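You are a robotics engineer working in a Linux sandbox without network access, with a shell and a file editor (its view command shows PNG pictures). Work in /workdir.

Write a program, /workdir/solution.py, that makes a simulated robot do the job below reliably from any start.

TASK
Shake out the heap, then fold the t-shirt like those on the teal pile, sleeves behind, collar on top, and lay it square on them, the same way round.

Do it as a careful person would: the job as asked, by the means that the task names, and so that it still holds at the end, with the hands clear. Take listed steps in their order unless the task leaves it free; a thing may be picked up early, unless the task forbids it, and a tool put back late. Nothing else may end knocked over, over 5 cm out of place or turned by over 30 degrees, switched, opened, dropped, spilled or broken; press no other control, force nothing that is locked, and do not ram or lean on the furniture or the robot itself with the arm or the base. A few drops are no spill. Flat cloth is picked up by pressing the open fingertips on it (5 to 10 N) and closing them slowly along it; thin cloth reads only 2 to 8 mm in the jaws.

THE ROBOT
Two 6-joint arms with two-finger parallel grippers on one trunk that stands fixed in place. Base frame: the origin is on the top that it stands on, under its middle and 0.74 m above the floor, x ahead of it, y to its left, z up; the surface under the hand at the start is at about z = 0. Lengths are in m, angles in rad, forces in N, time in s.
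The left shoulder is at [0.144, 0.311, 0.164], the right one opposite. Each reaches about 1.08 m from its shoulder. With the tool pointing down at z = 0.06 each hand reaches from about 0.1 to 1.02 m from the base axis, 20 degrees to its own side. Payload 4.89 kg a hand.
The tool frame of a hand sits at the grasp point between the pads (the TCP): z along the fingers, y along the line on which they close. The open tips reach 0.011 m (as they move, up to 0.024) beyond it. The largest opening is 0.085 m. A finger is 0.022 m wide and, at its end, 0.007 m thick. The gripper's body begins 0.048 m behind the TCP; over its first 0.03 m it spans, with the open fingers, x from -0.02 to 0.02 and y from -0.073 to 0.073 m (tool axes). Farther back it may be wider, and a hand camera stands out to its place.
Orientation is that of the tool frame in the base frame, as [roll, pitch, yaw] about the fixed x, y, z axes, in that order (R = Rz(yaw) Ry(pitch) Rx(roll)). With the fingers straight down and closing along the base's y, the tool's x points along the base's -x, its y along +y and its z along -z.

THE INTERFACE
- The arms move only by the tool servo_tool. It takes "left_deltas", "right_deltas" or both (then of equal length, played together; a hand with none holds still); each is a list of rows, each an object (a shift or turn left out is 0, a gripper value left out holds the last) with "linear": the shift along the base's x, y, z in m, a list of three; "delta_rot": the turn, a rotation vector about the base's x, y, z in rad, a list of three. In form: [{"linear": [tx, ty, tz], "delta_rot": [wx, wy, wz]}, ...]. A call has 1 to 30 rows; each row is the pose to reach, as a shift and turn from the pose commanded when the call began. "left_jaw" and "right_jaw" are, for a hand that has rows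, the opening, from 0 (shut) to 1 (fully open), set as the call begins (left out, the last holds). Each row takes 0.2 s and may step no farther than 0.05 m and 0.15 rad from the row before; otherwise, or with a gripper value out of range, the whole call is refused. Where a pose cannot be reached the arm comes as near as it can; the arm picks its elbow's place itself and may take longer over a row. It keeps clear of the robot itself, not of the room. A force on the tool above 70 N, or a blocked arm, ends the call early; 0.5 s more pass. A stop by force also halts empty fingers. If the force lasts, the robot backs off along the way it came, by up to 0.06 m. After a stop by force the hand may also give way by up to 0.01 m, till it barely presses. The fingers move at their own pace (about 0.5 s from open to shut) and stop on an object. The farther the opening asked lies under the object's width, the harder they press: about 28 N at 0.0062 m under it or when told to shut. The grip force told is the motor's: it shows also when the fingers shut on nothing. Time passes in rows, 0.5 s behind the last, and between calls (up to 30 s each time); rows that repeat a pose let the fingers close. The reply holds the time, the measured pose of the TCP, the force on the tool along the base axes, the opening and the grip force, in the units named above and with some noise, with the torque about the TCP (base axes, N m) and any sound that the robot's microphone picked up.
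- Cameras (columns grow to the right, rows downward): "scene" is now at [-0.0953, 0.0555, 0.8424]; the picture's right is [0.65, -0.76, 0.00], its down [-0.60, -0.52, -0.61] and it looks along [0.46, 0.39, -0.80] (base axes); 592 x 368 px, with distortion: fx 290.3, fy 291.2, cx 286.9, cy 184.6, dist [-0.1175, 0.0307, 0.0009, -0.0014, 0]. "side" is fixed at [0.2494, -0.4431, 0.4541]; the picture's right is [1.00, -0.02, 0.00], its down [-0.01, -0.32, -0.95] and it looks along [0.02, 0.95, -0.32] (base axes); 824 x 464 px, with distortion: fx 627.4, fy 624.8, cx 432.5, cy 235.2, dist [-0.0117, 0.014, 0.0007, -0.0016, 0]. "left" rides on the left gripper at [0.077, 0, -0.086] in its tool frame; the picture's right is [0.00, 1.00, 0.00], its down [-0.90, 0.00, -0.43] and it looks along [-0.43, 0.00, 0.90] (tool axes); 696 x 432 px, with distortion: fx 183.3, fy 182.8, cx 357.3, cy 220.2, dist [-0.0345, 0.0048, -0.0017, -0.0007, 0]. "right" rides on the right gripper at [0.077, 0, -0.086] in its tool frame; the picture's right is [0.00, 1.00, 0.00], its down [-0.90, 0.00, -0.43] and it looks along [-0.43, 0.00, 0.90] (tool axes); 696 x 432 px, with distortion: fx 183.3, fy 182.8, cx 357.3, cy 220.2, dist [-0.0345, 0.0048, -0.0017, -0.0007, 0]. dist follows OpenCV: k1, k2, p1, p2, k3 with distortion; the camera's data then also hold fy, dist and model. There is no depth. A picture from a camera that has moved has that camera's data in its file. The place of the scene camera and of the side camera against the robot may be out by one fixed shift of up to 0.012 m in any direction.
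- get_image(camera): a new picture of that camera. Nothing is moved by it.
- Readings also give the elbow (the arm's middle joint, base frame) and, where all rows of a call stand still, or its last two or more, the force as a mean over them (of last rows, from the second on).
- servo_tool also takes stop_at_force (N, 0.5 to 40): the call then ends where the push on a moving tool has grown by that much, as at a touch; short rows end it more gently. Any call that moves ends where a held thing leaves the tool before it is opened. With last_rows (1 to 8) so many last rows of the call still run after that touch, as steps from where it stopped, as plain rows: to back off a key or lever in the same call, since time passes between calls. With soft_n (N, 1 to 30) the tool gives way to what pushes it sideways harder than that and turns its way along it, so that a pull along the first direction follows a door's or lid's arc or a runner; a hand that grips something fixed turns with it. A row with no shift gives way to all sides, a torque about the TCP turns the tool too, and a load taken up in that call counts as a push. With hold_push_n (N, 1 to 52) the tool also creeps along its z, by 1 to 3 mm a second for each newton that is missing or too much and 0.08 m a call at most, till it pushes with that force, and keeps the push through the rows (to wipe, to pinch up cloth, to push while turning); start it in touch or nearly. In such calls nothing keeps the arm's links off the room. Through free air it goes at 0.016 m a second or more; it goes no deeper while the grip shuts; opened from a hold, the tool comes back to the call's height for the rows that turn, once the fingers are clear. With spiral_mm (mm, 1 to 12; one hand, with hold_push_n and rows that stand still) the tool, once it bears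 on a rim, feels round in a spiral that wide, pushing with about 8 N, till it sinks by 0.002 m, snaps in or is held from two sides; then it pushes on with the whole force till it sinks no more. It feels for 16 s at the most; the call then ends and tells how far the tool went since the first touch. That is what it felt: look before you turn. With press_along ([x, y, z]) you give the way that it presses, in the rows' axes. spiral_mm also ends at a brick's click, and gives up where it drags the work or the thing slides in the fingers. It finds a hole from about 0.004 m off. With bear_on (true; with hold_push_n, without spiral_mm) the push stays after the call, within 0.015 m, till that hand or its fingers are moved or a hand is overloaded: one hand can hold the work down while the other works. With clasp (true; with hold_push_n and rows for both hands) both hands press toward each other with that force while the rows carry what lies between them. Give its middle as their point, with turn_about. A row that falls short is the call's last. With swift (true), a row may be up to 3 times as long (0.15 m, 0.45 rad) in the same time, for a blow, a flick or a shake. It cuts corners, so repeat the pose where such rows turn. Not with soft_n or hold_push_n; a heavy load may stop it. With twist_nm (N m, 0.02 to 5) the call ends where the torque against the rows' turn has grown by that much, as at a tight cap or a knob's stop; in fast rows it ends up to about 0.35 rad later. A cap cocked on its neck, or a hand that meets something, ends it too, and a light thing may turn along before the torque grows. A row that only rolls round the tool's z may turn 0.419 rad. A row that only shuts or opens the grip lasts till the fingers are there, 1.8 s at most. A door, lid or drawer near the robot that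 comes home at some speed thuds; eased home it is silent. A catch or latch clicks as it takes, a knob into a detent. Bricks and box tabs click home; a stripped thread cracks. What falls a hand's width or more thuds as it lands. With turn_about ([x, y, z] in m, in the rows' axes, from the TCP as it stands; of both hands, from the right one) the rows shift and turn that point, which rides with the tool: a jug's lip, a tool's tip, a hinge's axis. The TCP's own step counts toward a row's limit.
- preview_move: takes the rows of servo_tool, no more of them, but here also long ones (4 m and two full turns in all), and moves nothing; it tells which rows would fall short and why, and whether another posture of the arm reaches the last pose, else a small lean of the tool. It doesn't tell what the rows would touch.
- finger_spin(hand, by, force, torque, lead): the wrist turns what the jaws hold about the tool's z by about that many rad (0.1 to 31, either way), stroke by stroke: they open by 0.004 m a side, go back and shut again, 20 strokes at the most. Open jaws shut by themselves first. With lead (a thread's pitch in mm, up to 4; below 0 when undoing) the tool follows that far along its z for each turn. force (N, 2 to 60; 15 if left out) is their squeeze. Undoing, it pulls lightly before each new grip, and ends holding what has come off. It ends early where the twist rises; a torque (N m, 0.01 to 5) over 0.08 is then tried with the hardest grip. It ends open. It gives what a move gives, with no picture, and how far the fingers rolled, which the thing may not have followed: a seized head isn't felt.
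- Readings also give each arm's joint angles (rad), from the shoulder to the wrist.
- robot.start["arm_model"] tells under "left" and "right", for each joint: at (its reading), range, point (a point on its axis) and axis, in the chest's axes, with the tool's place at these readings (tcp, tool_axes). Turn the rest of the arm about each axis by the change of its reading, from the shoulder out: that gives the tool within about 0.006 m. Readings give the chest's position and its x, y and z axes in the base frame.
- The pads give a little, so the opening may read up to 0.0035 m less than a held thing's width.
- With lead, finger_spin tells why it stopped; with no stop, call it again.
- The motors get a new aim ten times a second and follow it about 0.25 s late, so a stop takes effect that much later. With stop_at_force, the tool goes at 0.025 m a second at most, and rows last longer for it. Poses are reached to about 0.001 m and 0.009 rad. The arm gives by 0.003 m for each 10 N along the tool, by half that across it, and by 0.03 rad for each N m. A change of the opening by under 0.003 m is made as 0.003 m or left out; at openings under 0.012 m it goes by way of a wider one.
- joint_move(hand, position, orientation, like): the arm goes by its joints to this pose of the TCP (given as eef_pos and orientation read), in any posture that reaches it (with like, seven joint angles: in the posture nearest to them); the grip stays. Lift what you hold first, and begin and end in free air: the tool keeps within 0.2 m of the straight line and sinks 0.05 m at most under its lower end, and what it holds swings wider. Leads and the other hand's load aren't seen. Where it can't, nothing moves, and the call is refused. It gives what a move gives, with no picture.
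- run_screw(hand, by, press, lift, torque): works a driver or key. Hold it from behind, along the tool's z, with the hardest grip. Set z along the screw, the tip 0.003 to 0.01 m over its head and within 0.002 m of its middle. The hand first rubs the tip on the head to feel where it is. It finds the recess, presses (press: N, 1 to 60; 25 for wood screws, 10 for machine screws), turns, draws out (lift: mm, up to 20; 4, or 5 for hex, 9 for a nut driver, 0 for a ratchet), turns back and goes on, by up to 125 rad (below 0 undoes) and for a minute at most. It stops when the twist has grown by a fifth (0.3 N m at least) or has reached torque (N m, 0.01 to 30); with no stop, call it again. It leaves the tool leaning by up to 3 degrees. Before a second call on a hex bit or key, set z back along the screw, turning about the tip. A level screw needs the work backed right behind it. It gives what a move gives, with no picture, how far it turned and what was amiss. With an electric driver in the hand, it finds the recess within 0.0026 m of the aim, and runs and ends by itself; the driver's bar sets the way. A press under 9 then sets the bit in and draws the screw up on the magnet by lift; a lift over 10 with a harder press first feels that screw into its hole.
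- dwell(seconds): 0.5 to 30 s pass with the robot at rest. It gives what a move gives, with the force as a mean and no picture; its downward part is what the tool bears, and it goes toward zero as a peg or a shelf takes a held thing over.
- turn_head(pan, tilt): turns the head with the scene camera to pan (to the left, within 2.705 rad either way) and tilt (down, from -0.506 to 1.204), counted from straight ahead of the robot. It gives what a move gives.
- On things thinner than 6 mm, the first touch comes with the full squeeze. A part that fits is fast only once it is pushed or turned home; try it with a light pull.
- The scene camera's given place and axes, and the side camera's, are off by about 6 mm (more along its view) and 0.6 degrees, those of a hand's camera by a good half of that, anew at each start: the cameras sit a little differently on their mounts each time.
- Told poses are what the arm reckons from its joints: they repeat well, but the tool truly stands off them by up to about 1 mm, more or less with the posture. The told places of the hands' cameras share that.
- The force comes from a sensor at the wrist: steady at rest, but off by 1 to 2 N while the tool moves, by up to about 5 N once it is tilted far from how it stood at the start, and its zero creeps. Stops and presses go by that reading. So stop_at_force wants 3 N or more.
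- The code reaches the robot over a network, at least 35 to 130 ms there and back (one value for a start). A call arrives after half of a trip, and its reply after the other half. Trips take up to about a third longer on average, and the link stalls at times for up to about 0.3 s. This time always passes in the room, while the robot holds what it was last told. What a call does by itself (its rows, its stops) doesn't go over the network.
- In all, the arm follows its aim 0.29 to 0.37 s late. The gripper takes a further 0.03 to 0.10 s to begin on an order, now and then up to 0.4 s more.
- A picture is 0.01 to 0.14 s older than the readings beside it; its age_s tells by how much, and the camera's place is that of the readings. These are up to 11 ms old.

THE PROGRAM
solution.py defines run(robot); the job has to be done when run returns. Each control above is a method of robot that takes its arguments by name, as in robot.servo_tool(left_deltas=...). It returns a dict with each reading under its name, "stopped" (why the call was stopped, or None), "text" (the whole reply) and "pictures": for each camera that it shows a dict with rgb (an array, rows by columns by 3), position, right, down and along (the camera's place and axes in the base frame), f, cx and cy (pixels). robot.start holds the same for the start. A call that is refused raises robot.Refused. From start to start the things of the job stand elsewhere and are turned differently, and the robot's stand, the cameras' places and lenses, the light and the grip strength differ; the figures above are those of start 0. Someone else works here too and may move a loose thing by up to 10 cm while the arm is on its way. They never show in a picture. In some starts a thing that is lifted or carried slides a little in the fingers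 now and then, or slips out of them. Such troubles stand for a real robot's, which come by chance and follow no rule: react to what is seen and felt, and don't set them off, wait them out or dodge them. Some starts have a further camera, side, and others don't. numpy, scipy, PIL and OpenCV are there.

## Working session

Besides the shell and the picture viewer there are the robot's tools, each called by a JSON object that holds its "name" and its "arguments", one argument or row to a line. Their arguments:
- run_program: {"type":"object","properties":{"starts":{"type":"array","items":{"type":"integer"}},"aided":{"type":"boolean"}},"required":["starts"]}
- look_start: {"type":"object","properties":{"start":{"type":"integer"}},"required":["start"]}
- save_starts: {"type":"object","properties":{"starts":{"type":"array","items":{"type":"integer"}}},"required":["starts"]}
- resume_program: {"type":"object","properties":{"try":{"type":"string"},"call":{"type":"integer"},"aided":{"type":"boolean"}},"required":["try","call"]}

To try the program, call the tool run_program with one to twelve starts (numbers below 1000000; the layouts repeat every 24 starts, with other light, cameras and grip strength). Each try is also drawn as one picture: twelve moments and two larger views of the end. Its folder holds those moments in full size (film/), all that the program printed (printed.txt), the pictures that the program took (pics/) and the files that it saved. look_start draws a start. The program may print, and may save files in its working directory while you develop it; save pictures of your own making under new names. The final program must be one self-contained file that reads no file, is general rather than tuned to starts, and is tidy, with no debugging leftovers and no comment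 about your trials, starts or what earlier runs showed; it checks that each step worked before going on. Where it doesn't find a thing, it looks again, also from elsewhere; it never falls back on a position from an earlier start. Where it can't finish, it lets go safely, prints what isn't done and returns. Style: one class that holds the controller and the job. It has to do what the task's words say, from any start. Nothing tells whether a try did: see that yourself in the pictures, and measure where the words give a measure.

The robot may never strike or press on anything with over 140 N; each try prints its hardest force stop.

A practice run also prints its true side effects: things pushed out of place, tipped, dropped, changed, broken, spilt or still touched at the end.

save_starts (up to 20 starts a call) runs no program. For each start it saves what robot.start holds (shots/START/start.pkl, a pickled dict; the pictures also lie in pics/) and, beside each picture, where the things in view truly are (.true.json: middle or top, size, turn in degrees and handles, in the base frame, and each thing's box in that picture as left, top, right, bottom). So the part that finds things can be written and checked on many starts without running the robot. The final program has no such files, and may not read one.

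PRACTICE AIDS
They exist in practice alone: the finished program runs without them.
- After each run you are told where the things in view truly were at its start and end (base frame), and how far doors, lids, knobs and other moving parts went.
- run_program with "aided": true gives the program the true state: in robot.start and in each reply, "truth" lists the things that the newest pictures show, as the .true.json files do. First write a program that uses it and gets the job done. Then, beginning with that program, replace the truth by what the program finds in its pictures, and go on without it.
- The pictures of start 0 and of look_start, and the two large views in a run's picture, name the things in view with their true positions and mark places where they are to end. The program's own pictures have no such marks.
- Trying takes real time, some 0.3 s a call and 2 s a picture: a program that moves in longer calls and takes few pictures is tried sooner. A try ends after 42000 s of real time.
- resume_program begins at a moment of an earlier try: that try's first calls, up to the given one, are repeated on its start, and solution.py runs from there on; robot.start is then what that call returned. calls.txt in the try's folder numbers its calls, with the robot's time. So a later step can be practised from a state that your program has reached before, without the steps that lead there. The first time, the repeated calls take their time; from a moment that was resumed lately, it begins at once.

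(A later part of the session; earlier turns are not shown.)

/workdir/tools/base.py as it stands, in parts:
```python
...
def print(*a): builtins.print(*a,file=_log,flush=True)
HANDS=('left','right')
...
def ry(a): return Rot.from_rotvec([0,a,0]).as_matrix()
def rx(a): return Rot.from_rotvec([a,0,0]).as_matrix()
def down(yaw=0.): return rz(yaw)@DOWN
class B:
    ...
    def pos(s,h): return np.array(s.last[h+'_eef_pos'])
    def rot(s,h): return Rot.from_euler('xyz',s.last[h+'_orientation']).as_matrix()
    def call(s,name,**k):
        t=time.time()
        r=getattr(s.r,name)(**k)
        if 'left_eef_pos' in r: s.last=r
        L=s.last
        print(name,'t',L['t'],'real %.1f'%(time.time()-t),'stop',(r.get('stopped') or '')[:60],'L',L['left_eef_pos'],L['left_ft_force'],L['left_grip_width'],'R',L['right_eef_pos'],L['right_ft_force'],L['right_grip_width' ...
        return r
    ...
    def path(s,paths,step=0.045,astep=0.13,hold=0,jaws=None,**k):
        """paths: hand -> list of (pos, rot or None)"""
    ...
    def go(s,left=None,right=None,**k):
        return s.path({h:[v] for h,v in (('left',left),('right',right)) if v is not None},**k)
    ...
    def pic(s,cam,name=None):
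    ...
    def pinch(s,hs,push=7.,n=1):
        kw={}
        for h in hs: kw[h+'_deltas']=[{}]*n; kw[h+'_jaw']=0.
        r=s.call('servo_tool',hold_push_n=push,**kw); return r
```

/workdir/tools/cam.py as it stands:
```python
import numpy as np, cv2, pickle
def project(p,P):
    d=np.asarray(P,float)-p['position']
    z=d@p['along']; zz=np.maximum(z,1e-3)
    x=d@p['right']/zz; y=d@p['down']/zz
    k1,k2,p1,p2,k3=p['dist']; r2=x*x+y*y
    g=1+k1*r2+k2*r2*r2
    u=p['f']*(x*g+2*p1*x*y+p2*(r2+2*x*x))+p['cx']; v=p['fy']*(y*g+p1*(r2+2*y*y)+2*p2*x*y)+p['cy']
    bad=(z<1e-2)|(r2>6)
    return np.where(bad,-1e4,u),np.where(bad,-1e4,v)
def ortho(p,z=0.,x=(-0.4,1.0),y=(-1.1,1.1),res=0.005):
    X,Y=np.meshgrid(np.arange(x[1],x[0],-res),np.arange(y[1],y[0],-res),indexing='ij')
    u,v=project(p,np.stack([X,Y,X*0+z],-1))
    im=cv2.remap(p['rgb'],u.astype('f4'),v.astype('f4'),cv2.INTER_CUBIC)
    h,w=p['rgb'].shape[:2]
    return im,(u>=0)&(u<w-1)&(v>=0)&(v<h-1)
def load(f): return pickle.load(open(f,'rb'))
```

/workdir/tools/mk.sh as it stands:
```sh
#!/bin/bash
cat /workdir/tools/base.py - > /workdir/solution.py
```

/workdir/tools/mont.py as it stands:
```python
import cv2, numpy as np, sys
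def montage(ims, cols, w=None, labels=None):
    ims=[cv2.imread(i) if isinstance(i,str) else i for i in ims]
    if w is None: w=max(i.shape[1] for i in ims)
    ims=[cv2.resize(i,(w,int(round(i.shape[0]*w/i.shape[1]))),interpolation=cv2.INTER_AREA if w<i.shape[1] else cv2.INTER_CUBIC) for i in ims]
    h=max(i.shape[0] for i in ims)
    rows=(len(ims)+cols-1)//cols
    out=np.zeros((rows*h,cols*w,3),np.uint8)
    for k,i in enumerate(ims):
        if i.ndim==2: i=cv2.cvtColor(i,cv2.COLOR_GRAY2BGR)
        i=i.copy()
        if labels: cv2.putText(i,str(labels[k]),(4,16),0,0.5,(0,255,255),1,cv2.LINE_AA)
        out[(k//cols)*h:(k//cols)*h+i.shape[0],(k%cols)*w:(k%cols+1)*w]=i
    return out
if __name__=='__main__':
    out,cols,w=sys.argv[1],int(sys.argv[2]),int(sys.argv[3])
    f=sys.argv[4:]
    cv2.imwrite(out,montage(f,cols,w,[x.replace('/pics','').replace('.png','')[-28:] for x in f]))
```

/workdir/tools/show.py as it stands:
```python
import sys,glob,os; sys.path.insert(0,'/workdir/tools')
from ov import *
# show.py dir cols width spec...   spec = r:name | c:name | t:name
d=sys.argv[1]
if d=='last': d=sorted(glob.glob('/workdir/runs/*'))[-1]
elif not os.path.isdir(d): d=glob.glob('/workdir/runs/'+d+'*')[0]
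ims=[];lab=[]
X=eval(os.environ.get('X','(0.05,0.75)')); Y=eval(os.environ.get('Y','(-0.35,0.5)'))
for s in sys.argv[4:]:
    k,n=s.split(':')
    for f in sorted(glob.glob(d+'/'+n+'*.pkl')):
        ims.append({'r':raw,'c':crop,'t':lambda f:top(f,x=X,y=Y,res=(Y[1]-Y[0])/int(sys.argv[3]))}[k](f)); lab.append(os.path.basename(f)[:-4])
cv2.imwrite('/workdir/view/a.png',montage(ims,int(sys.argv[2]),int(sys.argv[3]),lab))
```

View /workdir/view/a.png

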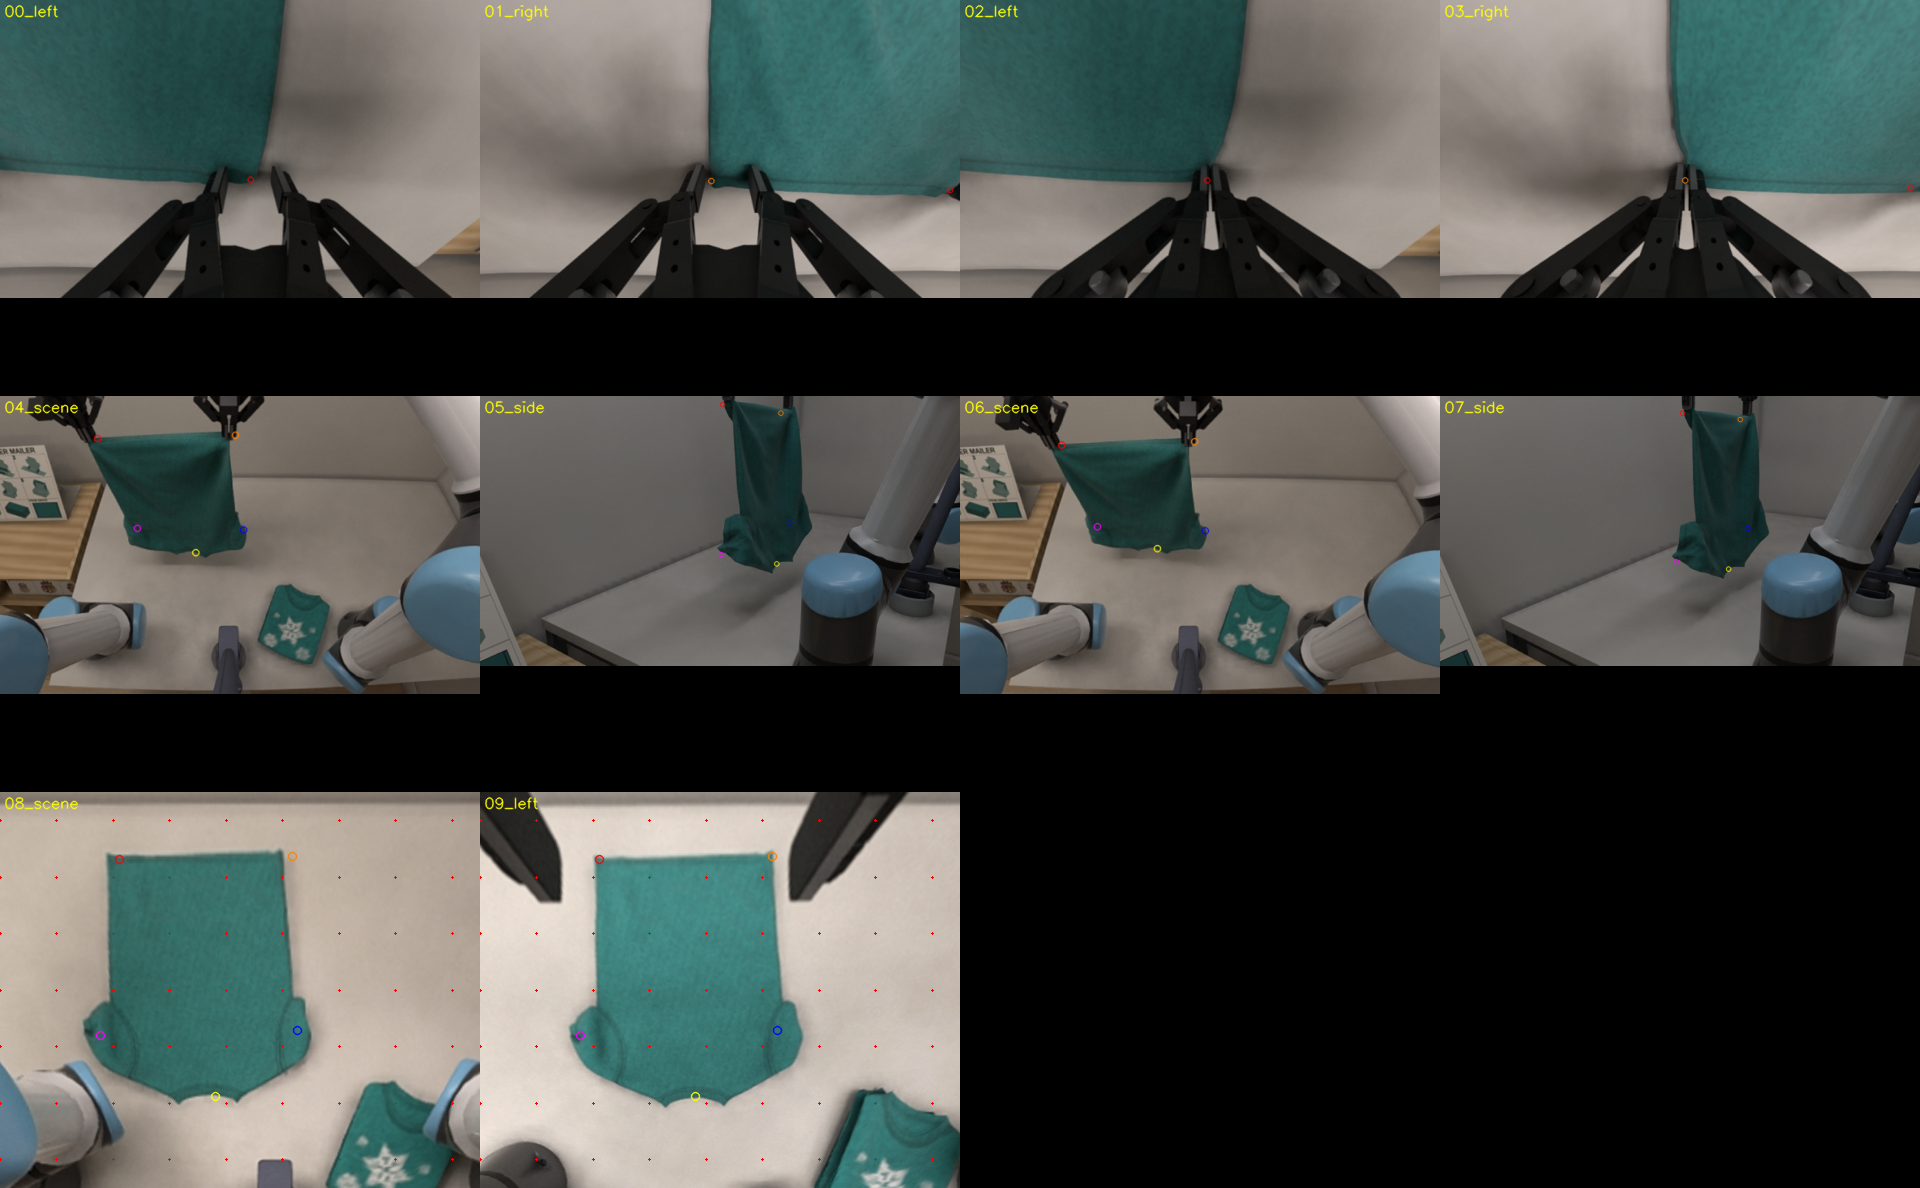

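```bash
cd /workdir; tools/mk.sh <<'E'
def fold(b,pts,yf,sg,tag):
    b.go(**{h:([p[0],p[1],0.12],down()) for h,p in pts.items()},jaws={'left':0.45,'right':0.45})
    b.go(**{h:([p[0],p[1],0.031],down()) for h,p in pts.items()})
    b.pinch(['left','right'])
    paths={}
    for h,p in pts.items():
        r=p[1]-yf; l=[]
        for a in np.linspace(0,np.pi,9)[1:]:
            R=rx(sg*0.6*a/np.pi)@down()
            tip=np.array([p[0],yf+r*np.cos(a),0.003+0.7*abs(r)*np.sin(a)+0.008*a/np.pi])
            l.append((tip-0.024*R[:,2],R))
        paths[h]=l
    b.path(paths)
    b.pic('left'); b.pic('right')
    b.path({h:[(None,None),(None,None),(b.pos(h)-0.04*b.rot(h)[:,2],None),(b.pos(h)+[0,-sg*0.03,0.12],down())] for h in pts},jaws={'left':0.3,'right':0.3})
    b.go(left=([0.35,0.14,0.3],down()),right=([0.45,-0.25,0.3],down()),jaws={'left':1})
    b.pic('left')
def run(robot):
    b=B(robot)
    b.go(left=([0.33,0.3,0.25],down()),right=([0.55,0.0,0.25],down()))
    fold(b,{'left':(0.315,0.325),'right':(0.615,0.28)},0.225,1,'a')
    b.go(left=([0.55,0.14,0.25],down()),right=([0.31,-0.1,0.25],down()))
    fold(b,{'right':(0.31,-0.055),'left':(0.62,-0.005)},0.042,-1,'b')
    b.pic('side')
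E
```

```text
(no output)
```

{"name": "resume_program", "arguments": {
  "try": "011_start20",
  "call": 49,
  "aided": true
}}

```text
start 20: the program ran to its end; ended at 91 s after 21 calls; force stops 0; side effects: none; picture: runs/012_start20/film.png
truly, at the start (base frame, m): snowflake t-shirt middle [0.339, 0.298, 0.032], its own corners (two of the hem, then the upper outer ends) [[0.26, 0.29, 0.001], [0.333, 0.301, 0.001], [0.393, 0.201, 0.001], [0.281, 0.372, 0.001]], the middle of its top edge [0.424, 0.278, 0.005], 21% lying open; mailer leaflet middle [0.618, 0.88, 0.113], turned -90.0 degrees
truly, at the end (base frame, m): snowflake t-shirt middle [0.405, 0.131, 0.008], its own corners (two of the hem, then the upper outer ends) [[0.626, 0.162, 0.011], [0.629, 0.095, 0.013], [0.324, 0.11, 0.025], [0.326, 0.152, 0.019]], the middle of its top edge [0.209, 0.113, 0.002], 48% lying open; folded teal t-shirt middle [0.103, -0.207, 0.031], turned -115.0 degrees; folded teal t-shirt middle [0.109, -0.204, 0.01], turned -116.0 degrees
```

```bash
cd /workdir; d=$(ls -d runs/* | tail -1); cat $d/log.txt | grep -v centre| cut -c1-200; X="(0.15,0.7)" Y="(-0.15,0.4)" python3 tools/show.py last 4 480 r:0[01] t:02 r:06 r:0[34] t:05 c:05
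```

```text
servo_tool t 59.5 real 2.1 stop  L [0.3304, 0.3008, 0.2499] [-0.3, -0.4, 0.2] 0.0851 R [0.5496, 0.0007, 0.2497] [-0.1, 0.1, 0.1] 0.0336 []
servo_tool t 61.7 real 1.7 stop  L [0.3143, 0.3243, 0.1208] [-0.1, 0.5, 0.6] 0.0388 R [0.6153, 0.2792, 0.1204] [0.3, -0.1, 0.0] 0.0384 []
servo_tool t 63.7 real 17.3 stop  L [0.3158, 0.3251, 0.0308] [-0.2, 0.5, 0.8] 0.0388 R [0.6143, 0.2813, 0.0315] [0.1, 0.1, 0.0] 0.0388 []
servo_tool t 66.2 real 39.1 stop  L [0.3164, 0.3253, 0.028] [-0.8, 0.8, 6.1] 0.0029 R [0.615, 0.2816, 0.028] [-0.7, -1.0, 7.3] 0.0021 []
servo_tool t 68.8 real 42.8 stop  L [0.3141, 0.1116, 0.0285] [-2.0, 0.3, 2.6] 0.0025 R [0.614, 0.1556, 0.0274] [0.2, 1.5, 2.1] 0.0021 []
pic 00_left real 1.9
pic 01_right real 2.1
servo_tool t 71.4 real 31.1 stop  L [0.3138, 0.0812, 0.1489] [0.2, 0.4, 0.1] 0.0256 R [0.614, 0.1258, 0.1474] [0.2, 0.5, -0.5] 0.0253 []
servo_tool t 74.2 real 2.0 stop  L [0.3499, 0.1403, 0.2997] [-0.2, 1.3, -0.3] 0.0851 R [0.4501, -0.2501, 0.2993] [0.4, 0.1, 0.1] 0.0253 []
pic 02_left real 0.7
servo_tool t 76.0 real 1.1 stop  L [0.5509, 0.1396, 0.2499] [0.4, 0.7, 0.2] 0.0851 R [0.3095, -0.0995, 0.2506] [0.5, 0.1, 0.2] 0.0253 []
servo_tool t 77.9 real 1.2 stop  L [0.6195, -0.005, 0.12] [0.3, 0.8, 0.0] 0.0388 R [0.3109, -0.0548, 0.12] [0.7, 0.3, 0.1] 0.038 []
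servo_tool t 79.0 real 5.8 stop  L [0.6198, -0.0049, 0.0311] [0.1, 0.7, 0.4] 0.0388 R [0.3095, -0.0551, 0.0306] [0.1, 0.3, 0.3] 0.038 []
servo_tool t 81.4 real 40.0 stop  L [0.6206, -0.0054, 0.0274] [-0.8, 1.2, 5.9] 0.0025 R [0.3098, -0.0554, 0.0302] [-0.8, -0.4, 6.1] 0.0044 []
servo_tool t 83.7 real 51.3 stop  L [0.6195, 0.103, 0.0285] [2.4, 0.8, -2.3] 0.0025 R [0.3104, 0.153, 0.0312] [0.0, -2.7, 9.5] 0.0047 []
pic 03_left real 3.0
pic 04_right real 2.9
servo_tool t 87.5 real 57.7 stop  L [0.6193, 0.1333, 0.1472] [0.5, 1.0, -0.2] 0.0256 R [0.3096, 0.1818, 0.1483] [0.0, 0.0, -0.4] 0.0256 []
servo_tool t 90.4 real 2.1 stop  L [0.3499, 0.1397, 0.3007] [-0.2, 0.9, -0.2] 0.0851 R [0.45, -0.2492, 0.2995] [-0.1, 0.4, 0.0] 0.0256 []
pic 05_left real 0.8
pic 06_side real 0.7
```

View /workdir/view/a.png

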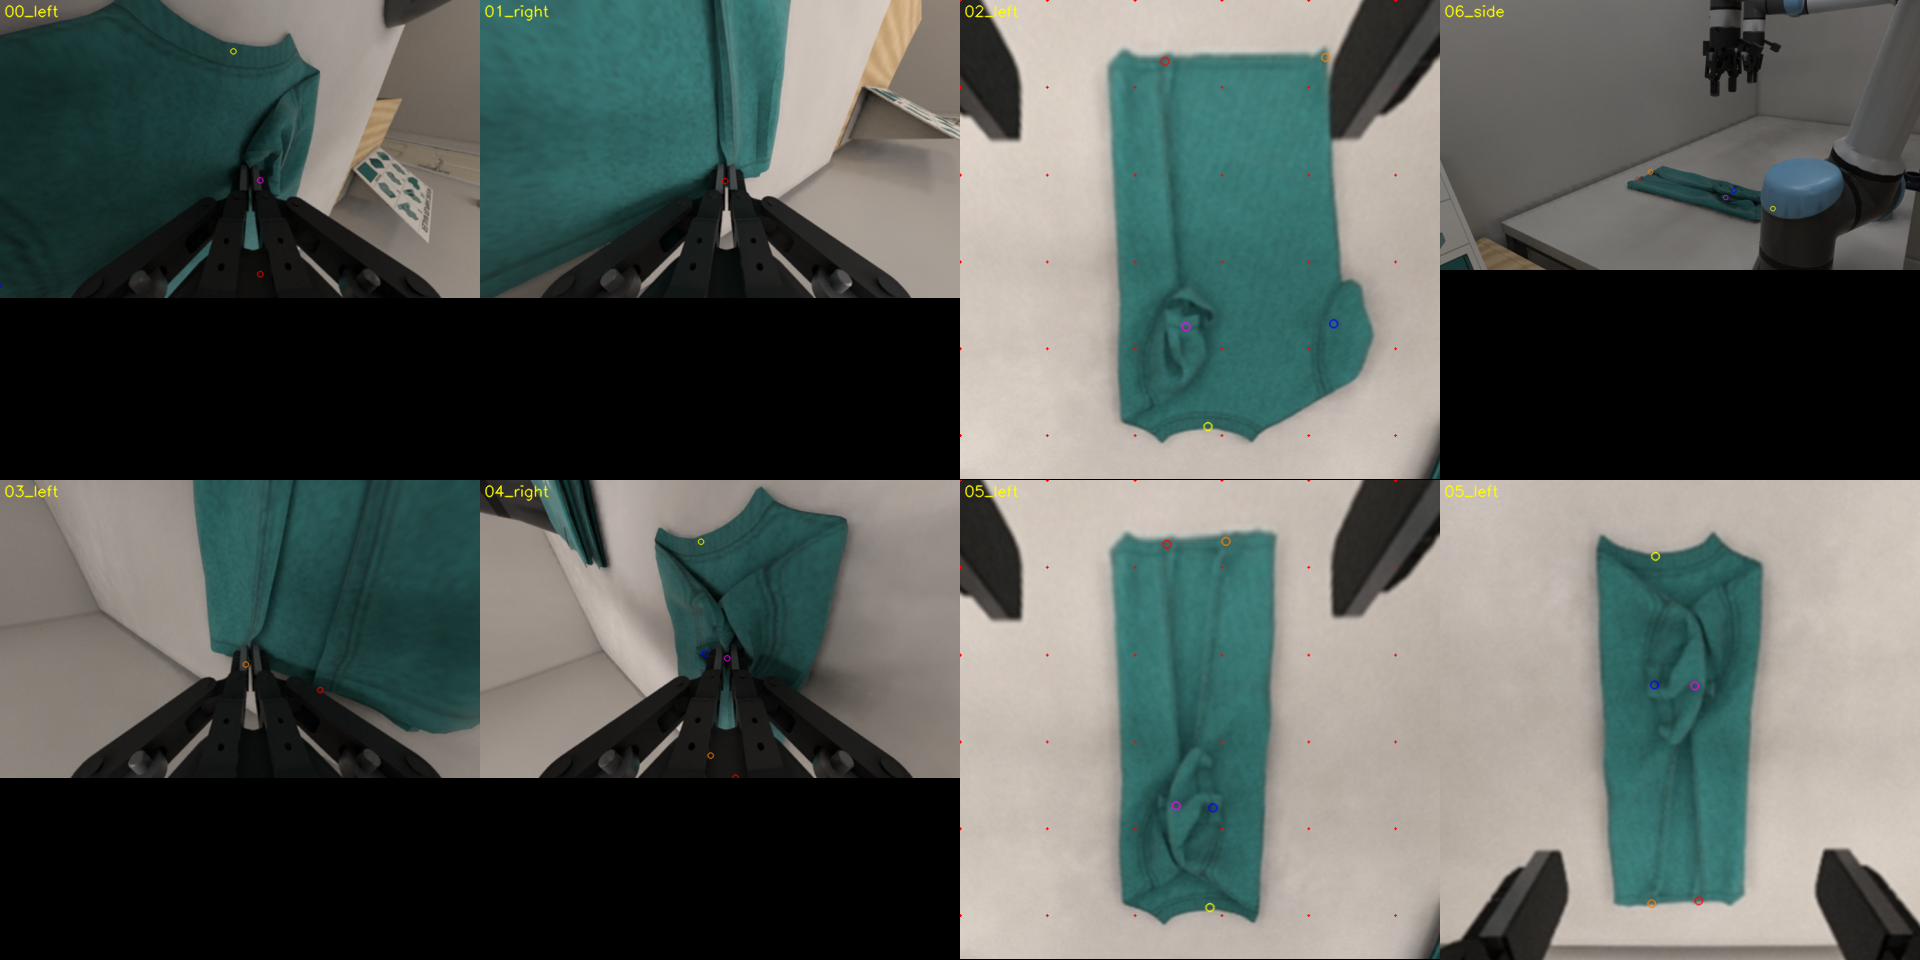

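```bash
cd /workdir; tools/mk.sh <<'E'
def run(robot):
    b=B(robot)
    RL=down(-np.pi/2); RR=down(np.pi/2)
    b.go(left=([0.3,0.25,0.2],RL),right=([0.3,-0.05,0.2],RR),jaws={'left':0.45,'right':0.45})
    t=time.time()
    r=robot.preview_move(left_deltas=[{'linear':[-0.08,-0.05,-0.17]}],right_deltas=[{'linear':[-0.085,0.12,-0.17]}]); print(time.time()-t,r)
    r=robot.preview_move(left_deltas=[{'linear':[-0.08,-0.05,-0.17]},{'linear':[-0.08,-0.1,-0.17]}],right_deltas=[{'linear':[-0.085,0.12,-0.17]},{'linear':[-0.085,0.15,-0.17]}]); print(time.time()-t,r['text'])
    b.path({'left':[([0.226,0.2,0.1],None),([0.226,0.2,0.031],None)],'right':[([0.222,0.072,0.1],None),([0.222,0.072,0.031],None)]})
    b.pic('left'); b.pic('right')
    b.pinch(['left','right'])
    def two(x,z,pit=0.,w=0.064,y=0.136):
        R=ry(pit); o=np.array([x,y,z])-0.024*(R@[0,0,-1])
        return (o+[0,w,0],R@RL),(o-[0,w,0],R@RR)
    def seq(l):
        a=[two(*q) for q in l]; return {'left':[q[0] for q in a],'right':[q[1] for q in a]}
    b.path(seq([(0.25,0.12),(0.35,0.28),(0.55,0.42),(0.55,0.47)]),hold=3)
    b.pic('scene'); b.pic('side')
    b.path(seq([(0.55,0.42),(0.52,0.38),(0.33,0.215)]))
    b.pic('scene'); b.pic('side')
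    b.path(seq([(0.37,0.2,0.2),(0.43,0.165,0.4),(0.5,0.1,0.6),(0.54,0.025,0.7)]))
    b.pic('scene'); b.pic('side')
    b.path({h:[(None,None),(None,None),(b.pos(h)-0.04*b.rot(h)[:,2],None),(b.pos(h)+[0,0,0.15],None)] for h in HANDS},jaws={'left':0.3,'right':0.3})
    b.go(left=([0.42,0.14,0.25],down()),right=([0.45,-0.25,0.3],down()),jaws={'left':1})
    b.pic('left'); b.pic('side')
E
```

```text
(no output)
```

{"name": "resume_program", "arguments": {
  "try": "012_start20",
  "call": 70,
  "aided": true
}}

```text
start 20: the program ran to its end; ended at 116 s after 20 calls; force stops 1, the hardest at 70 N; side effects: none; picture: runs/013_start20/film.png
truly, at the start (base frame, m): snowflake t-shirt middle [0.339, 0.298, 0.032], its own corners (two of the hem, then the upper outer ends) [[0.26, 0.29, 0.001], [0.333, 0.301, 0.001], [0.393, 0.201, 0.001], [0.281, 0.372, 0.001]], the middle of its top edge [0.424, 0.278, 0.005], 21% lying open; mailer leaflet middle [0.618, 0.88, 0.113], turned -90.0 degrees
truly, at the end (base frame, m): snowflake t-shirt middle [0.447, 0.081, 0.023], its own corners (two of the hem, then the upper outer ends) [[0.541, 0.119, 0.003], [0.594, 0.063, 0.011], [0.429, 0.096, 0.029], [0.428, 0.045, 0.001]], the middle of its top edge [0.476, 0.088, 0.053], 22% lying open; folded teal t-shirt middle [0.103, -0.207, 0.031], turned -115.0 degrees; folded teal t-shirt middle [0.109, -0.204, 0.01], turned -116.0 degrees
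```

```bash
cd /workdir; d=$(ls -d runs/* | tail -1); cat $d/log.txt | grep -v centre| cut -c1-700; X="(0.15,0.7)" Y="(-0.15,0.4)" python3 tools/show.py last 4 480 r:0[0-7] t:08 c:09
```

```text
servo_tool t 93.9 real 2.1 stop  L [0.2999, 0.25, 0.2] [0.4, 0.5, 0.4] 0.0384 R [0.2999, -0.0502, 0.2004] [0.2, 0.0, -0.4] 0.0384 []
0.4270458221435547 left hand would fall short: row 2 (row 2: the arm would meet the other arm; short by 0.02 m and 0.0 rad; another posture of the arm reaches the last pose)
right hand would fall short: row 2 (row 2: the arm would meet the other arm; short by 0.009 m and 0.0 rad; another posture of the arm reaches the last pose)
servo_tool t 96.0 real 6.0 stop  L [0.2258, 0.1997, 0.0315] [0.1, 0.9, 0.1] 0.0384 R [0.222, 0.0719, 0.0312] [-0.3, 0.2, -0.1] 0.0384 []
pic 00_left real 1.6
pic 01_right real 1.8
servo_tool t 98.7 real 38.3 stop  L [0.2264, 0.1995, 0.0277] [-0.7, 1.4, 7.2] 0.0 R [0.223, 0.0726, 0.029] [1.6, 0.9, 5.3] 0.0029 []
servo_tool t 103.2 real 95.3 stop  L [0.5496, 0.2007, 0.4926] [0.0, 1.1, -0.1] 0.0 R [0.5488, 0.0715, 0.4917] [0.4, 0.7, -1.1] 0.0029 []
pic 02_scene real 2.6
pic 03_side real 2.0
servo_tool t 106.1 real 55.3 stop  L [0.3303, 0.1999, 0.2384] [0.6, 0.3, -0.1] 0.0 R [0.3303, 0.0721, 0.2388] [0.3, 0.2, -0.5] 0.0029 []
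pic 04_scene real 1.7
pic 05_side real 2.3
servo_tool t 110.5 real 109.5 stop stopped in row 9 (right hand): the arm was blocked; the comm L [0.5311, 0.1995, 0.0651] [-1.8, 3.1, -0.2] 0.0 R [0.5261, 0.0726, 0.0712] [-0.1, 0.1, 1.5] 0.0029 []
pic 06_scene real 2.2
pic 07_side real 3.2
servo_tool t 112.2 real 33.3 stop stopped in row 5 (right hand): the force on the tool passed  L [0.542, 0.1994, 0.0817] [-2.0, 2.7, 0.1] 0.026 R [0.5381, 0.0716, 0.0888] [-0.4, 0.1, 1.4] 0.0256 []
servo_tool t 115.6 real 14.7 stop  L [0.4197, 0.1399, 0.25] [0.4, 0.8, 0.4] 0.0851 R [0.4493, -0.2497, 0.2997] [0.2, 0.7, -0.3] 0.0256 []
pic 08_left real 0.9
pic 09_side real 0.7
```

View /workdir/view/a.png

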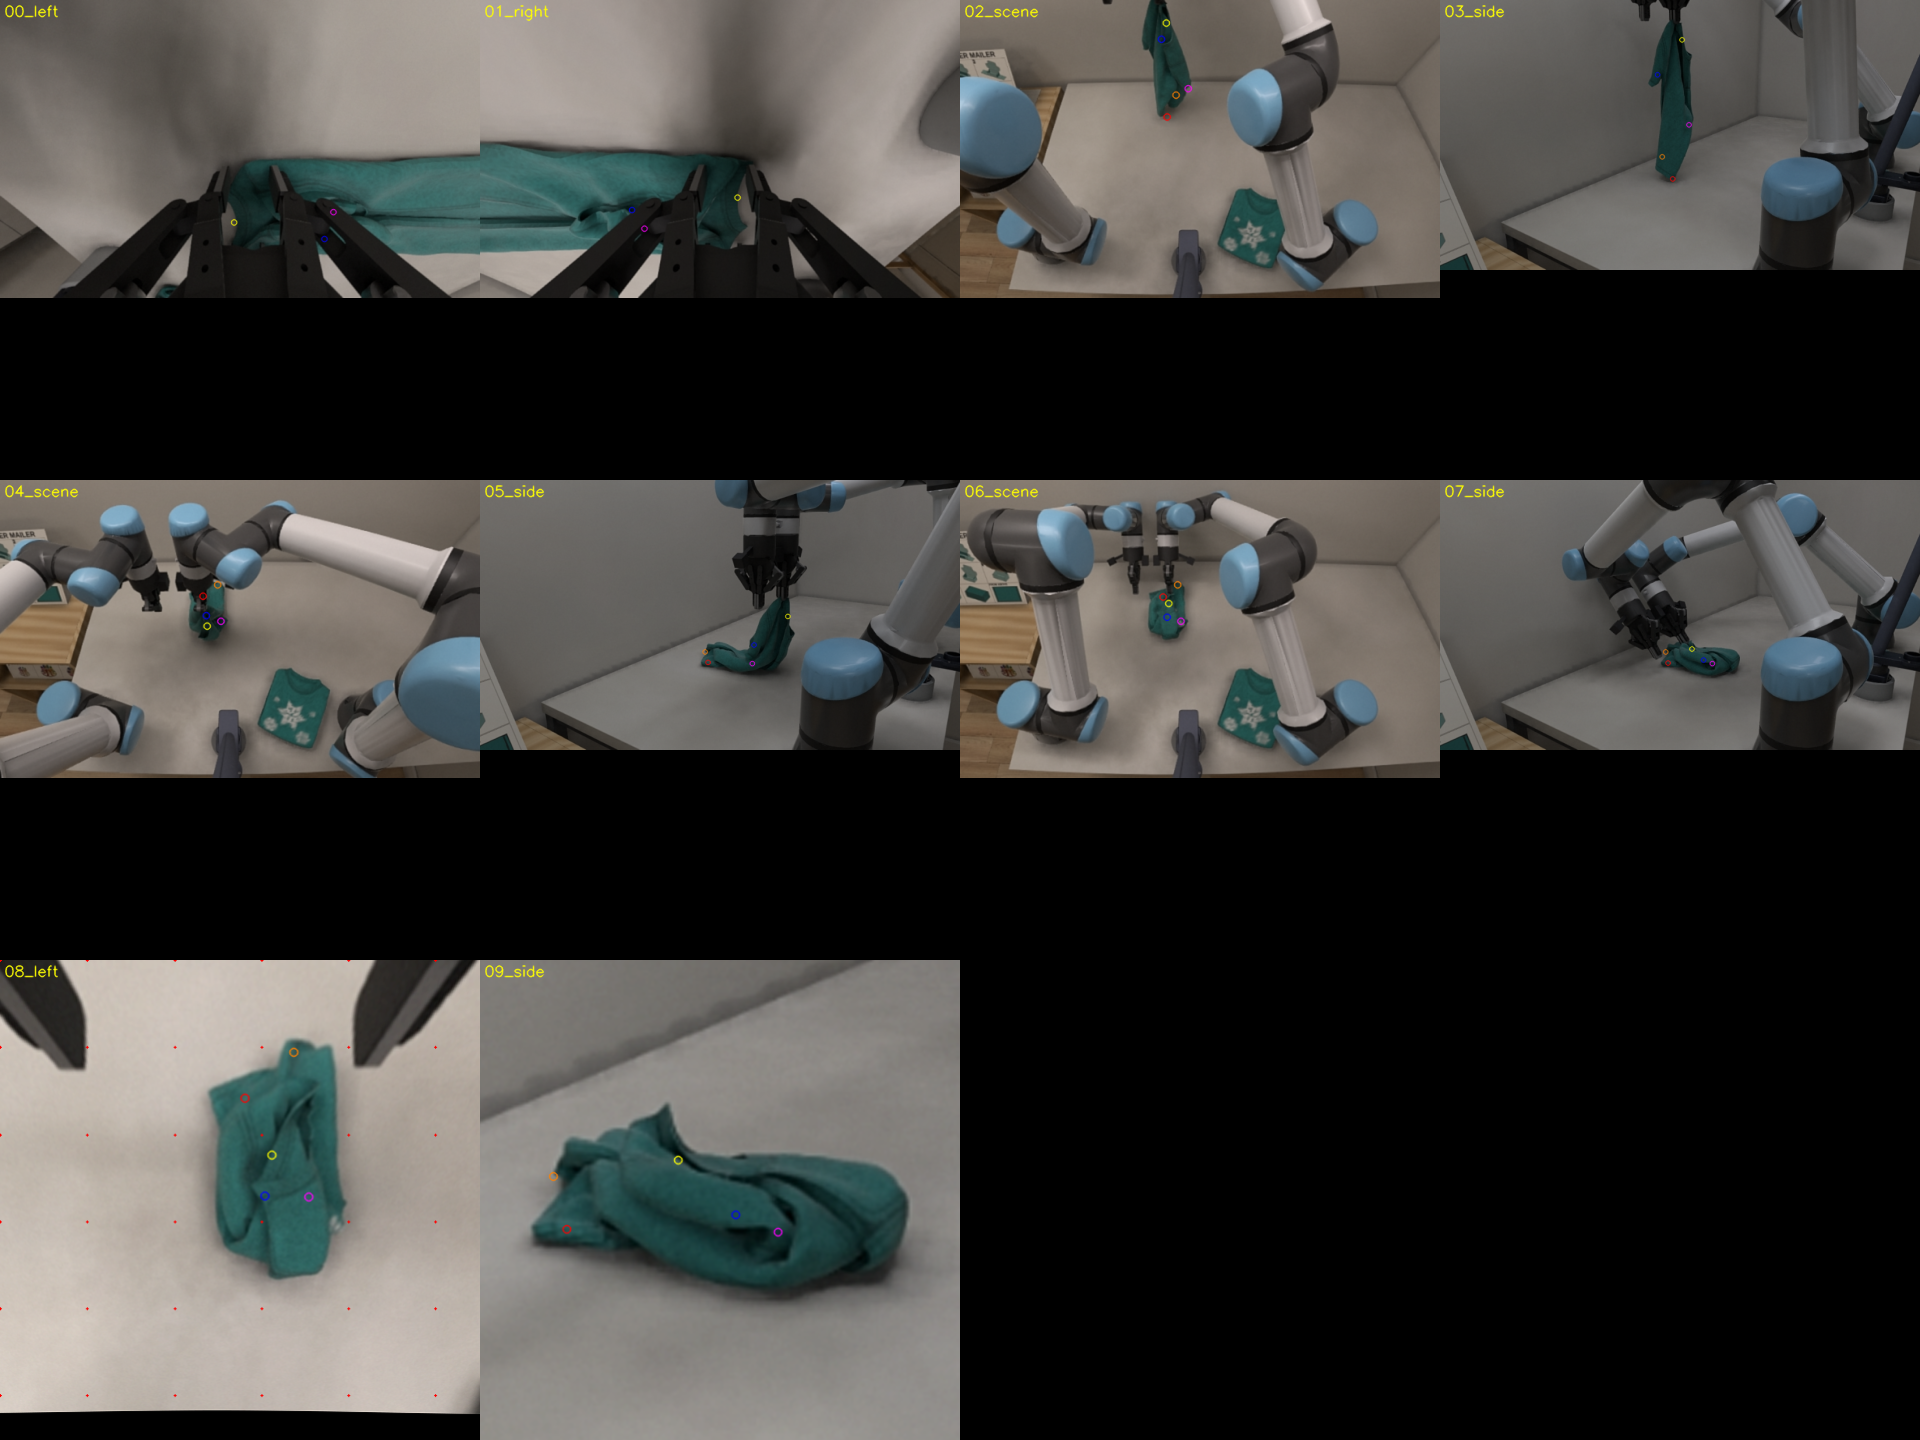

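```bash
cd /workdir; ls runs | tail -5; ls tools
grep centre runs/012_start20/log.txt | tail -1
```

```text
009_start20
010_start20
011_start20
012_start20
013_start20
base.py
cam.py
last.sh
mk.sh
mont.py
ov.py
show.py
     {'centre': [0.405, 0.131, 0.008], 'corners': [[0.219, 0.21, 0.009], [0.195, 0.061, 0.004], [0.628, 0.038, 0.012], [0.618, 0.225, 0.002]], 'top_z': 0.041, 'own_corners': [[0.626, 0.162, 0.011], [0.629, 0.095, 0.013], [0.324, 0.11, 0.025], [0.326, 0.152, 0.019]], 'lies_open': 0.48, 'neck': [0.209, 0.113, 0.002]}
```

```bash
cd /workdir; tools/mk.sh <<'E'
def run(robot):
    b=B(robot)
    RL=down(-np.pi/2); RR=down(np.pi/2)
    b.go(left=([0.3,0.25,0.2],RL),right=([0.3,-0.05,0.2],RR),jaws={'left':0.55,'right':0.55})
    b.path({'left':[([0.238,0.2,0.1],None),([0.238,0.2,0.031],None)],'right':[([0.228,0.072,0.1],None),([0.228,0.072,0.031],None)]})
    b.pic('left'); b.pic('right')
    b.pinch(['left','right'])
    b.pic('left'); b.pic('right')
    if min(b.last['left_grip_width'],b.last['right_grip_width'])<0.001: return
    def two(x,z,pit=0.,w=0.064,y=0.136):
        R=ry(pit); o=np.array([x,y,z])-0.024*(R@[0,0,-1])
        return (o+[0,w,0],R@RL),(o-[0,w,0],R@RR)
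    def seq(l):
        a=[two(*q) for q in l]; return {'left':[q[0] for q in a],'right':[q[1] for q in a]}
    b.path(seq([(0.26,0.12),(0.35,0.28),(0.48,0.42),(0.48,0.46)]),hold=3)
    b.pic('scene'); b.pic('side')
    b.path(seq([(0.48,0.41),(0.45,0.37),(0.26,0.205)]))
    b.pic('scene'); b.pic('side')
    b.path(seq([(0.30,0.19,0.2),(0.36,0.155,0.4),(0.42,0.1,0.5),(0.46,0.025,0.6)]))
    b.pic('scene'); b.pic('side')
    b.path({h:[(None,None),(None,None),(b.pos(h)-0.04*b.rot(h)[:,2],None),(b.pos(h)+[0,0,0.15],None)] for h in HANDS},jaws={'left':0.3,'right':0.3})
    b.go(left=([0.36,0.14,0.25],down()),right=([0.45,-0.25,0.3],down()),jaws={'left':1})
    b.pic('left'); b.pic('side')
E
```

```text
(no output)
```

{"name": "resume_program", "arguments": {
  "try": "012_start20",
  "call": 70,
  "aided": true
}}

```text
start 20: the program ran to its end; ended at 117 s after 20 calls; force stops 0; side effects: none; picture: runs/014_start20/film.png
truly, at the start (base frame, m): snowflake t-shirt middle [0.339, 0.298, 0.032], its own corners (two of the hem, then the upper outer ends) [[0.26, 0.29, 0.001], [0.333, 0.301, 0.001], [0.393, 0.201, 0.001], [0.281, 0.372, 0.001]], the middle of its top edge [0.424, 0.278, 0.005], 21% lying open; mailer leaflet middle [0.618, 0.88, 0.113], turned -90.0 degrees
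truly, at the end (base frame, m): snowflake t-shirt middle [0.398, 0.141, 0.018], its own corners (two of the hem, then the upper outer ends) [[0.513, 0.17, 0.006], [0.508, 0.133, 0.017], [0.39, 0.088, 0.018], [0.381, 0.161, 0.017]], the middle of its top edge [0.444, 0.12, 0.055], 24% lying open; folded teal t-shirt middle [0.103, -0.207, 0.031], turned -115.0 degrees; folded teal t-shirt middle [0.109, -0.204, 0.01], turned -116.0 degrees
```

```bash
cd /workdir; d=$(ls -d runs/* | tail -1); cat $d/log.txt | grep -v -e centre -e ^pic| cut -c1-200; grep centre $d/log.txt | tail -1; X="(0.15,0.55)" Y="(-0.1,0.4)" python3 tools/show.py last 4 400 r:0[0-3] c:0[4-9] t:10 c:11
```

```text
servo_tool t 93.9 real 2.3 stop  L [0.2999, 0.25, 0.2] [0.4, 0.5, 0.4] 0.0471 R [0.2995, -0.0502, 0.2] [0.0, -0.1, -0.3] 0.0464 []
servo_tool t 95.9 real 7.6 stop  L [0.238, 0.1999, 0.0308] [0.2, 0.8, 0.0] 0.0471 R [0.2284, 0.0724, 0.0318] [0.2, 0.5, -0.1] 0.0464 []
servo_tool t 101.8 real 117.5 stop  L [0.2389, 0.2001, 0.0283] [-0.4, -1.1, 7.1] 0.0036 R [0.2297, 0.0726, 0.0287] [1.5, 0.9, 7.0] 0.0065 []
servo_tool t 106.0 real 58.2 stop  L [0.4793, 0.1997, 0.4813] [-0.2, 0.8, -1.1] 0.0036 R [0.4787, 0.0714, 0.4811] [0.0, 0.3, -0.7] 0.0025 []
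servo_tool t 108.9 real 36.2 stop  L [0.2602, 0.2004, 0.2295] [-0.3, 0.1, 0.1] 0.0036 R [0.2597, 0.0716, 0.2292] [0.3, 0.4, -0.6] 0.0025 []
servo_tool t 111.5 real 44.2 stop  L [0.4739, 0.1997, 0.0444] [-2.2, 2.8, 1.0] 0.0032 R [0.4736, 0.0725, 0.0448] [-0.3, 0.0, 1.5] 0.0025 []
servo_tool t 113.8 real 28.3 stop  L [0.4732, 0.1998, 0.1949] [-1.9, 2.2, -0.2] 0.0253 R [0.4734, 0.0725, 0.1949] [-0.3, 0.2, 1.0] 0.0256 []
servo_tool t 117.2 real 6.1 stop  L [0.3604, 0.1404, 0.2502] [-0.1, 0.1, -0.3] 0.0851 R [0.4504, -0.2502, 0.2999] [0.3, 0.9, -0.1] 0.0256 []
     {'centre': [0.398, 0.141, 0.018], 'corners': [[0.304, 0.064, 0.017], [0.499, 0.08, 0.006], [0.518, 0.223, 0.008], [0.321, 0.227, 0.012]], 'top_z': 0.065, 'own_corners': [[0.513, 0.17, 0.006], [0.508, 0.133, 0.017], [0.39, 0.088, 0.018], [0.381, 0.161, 0.017]], 'lies_open': 0.24, 'neck': [0.444, 0.12, 0.055]}
```

View /workdir/view/a.png

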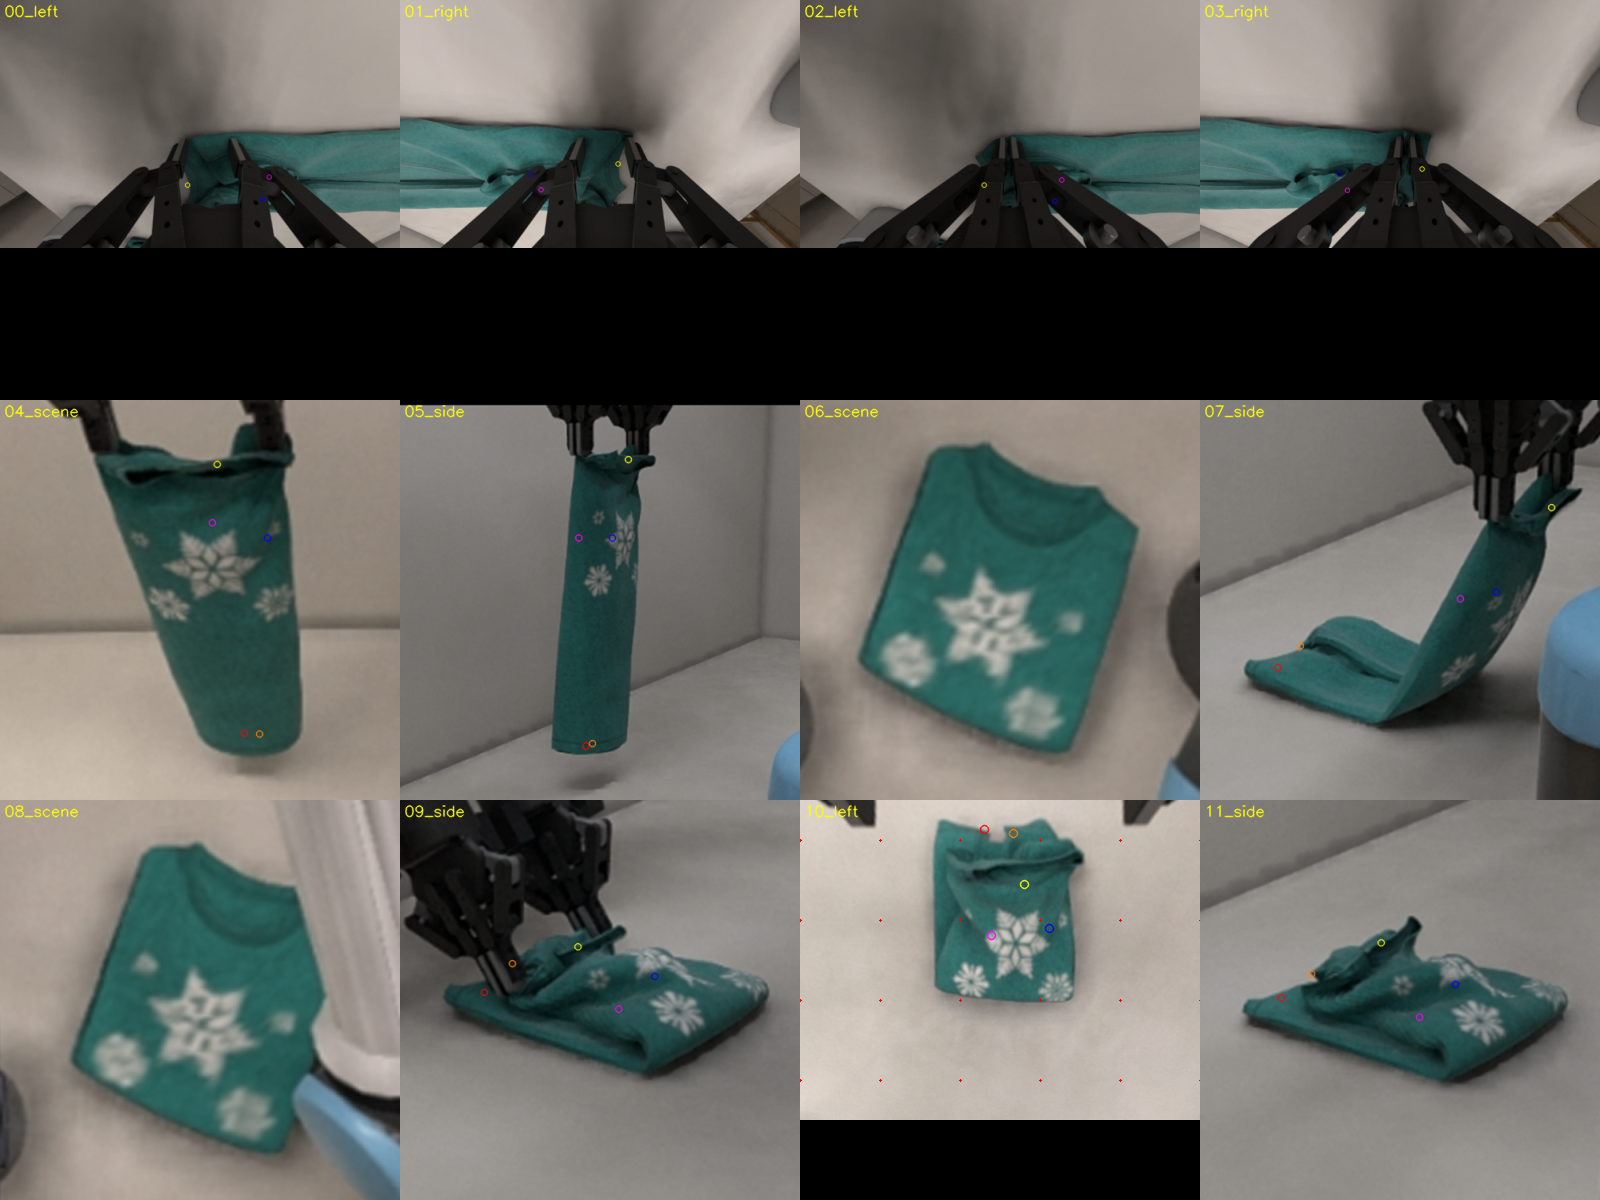

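```bash
cd /workdir
tools/mk.sh <<'E'
def run(robot):
    import os; print(os.getcwd())
    b=B(robot)
    RL=down(-np.pi/2); RR=down(np.pi/2)
    b.go(left=([0.3,0.25,0.2],RL),right=([0.5,-0.05,0.2],RR),jaws={'left':0.7,'right':0.7})
    b.path({'left':[([0.232,0.2,0.1],None),([0.232,0.2,0.031],None)],'right':[([0.612,0.06,0.1],None),([0.612,0.06,0.031],None)]})
    b.pic('left'); b.pic('right')
    for j in (0.5,0.3,0.15,0.):
        b.call('servo_tool',hold_push_n=7.,left_deltas=[{}],right_deltas=[{}],left_jaw=j,right_jaw=j)
        b.pic('left'); b.pic('right')
    b.go(left=(b.pos('left')+[0.02,0,0.07],None),right=(b.pos('right')+[-0.02,0,0.07],None))
    b.pic('left'); b.pic('right'); b.pic('side')
E
cat >> tools/ov.py <<'E'
def tips(f,size=400,gain=1.8):
    p,tr=load(f); im=np.clip(p['rgb'][185:305,267:447,::-1]*gain,0,255).astype('u1')
    return cv2.resize(im,None,fx=size/180,fy=size/180,interpolation=cv2.INTER_CUBIC)
E
sed -i "s/{'r':raw,/{'r':raw,'z':tips,/" tools/show.py
```

```text
(no output)
```

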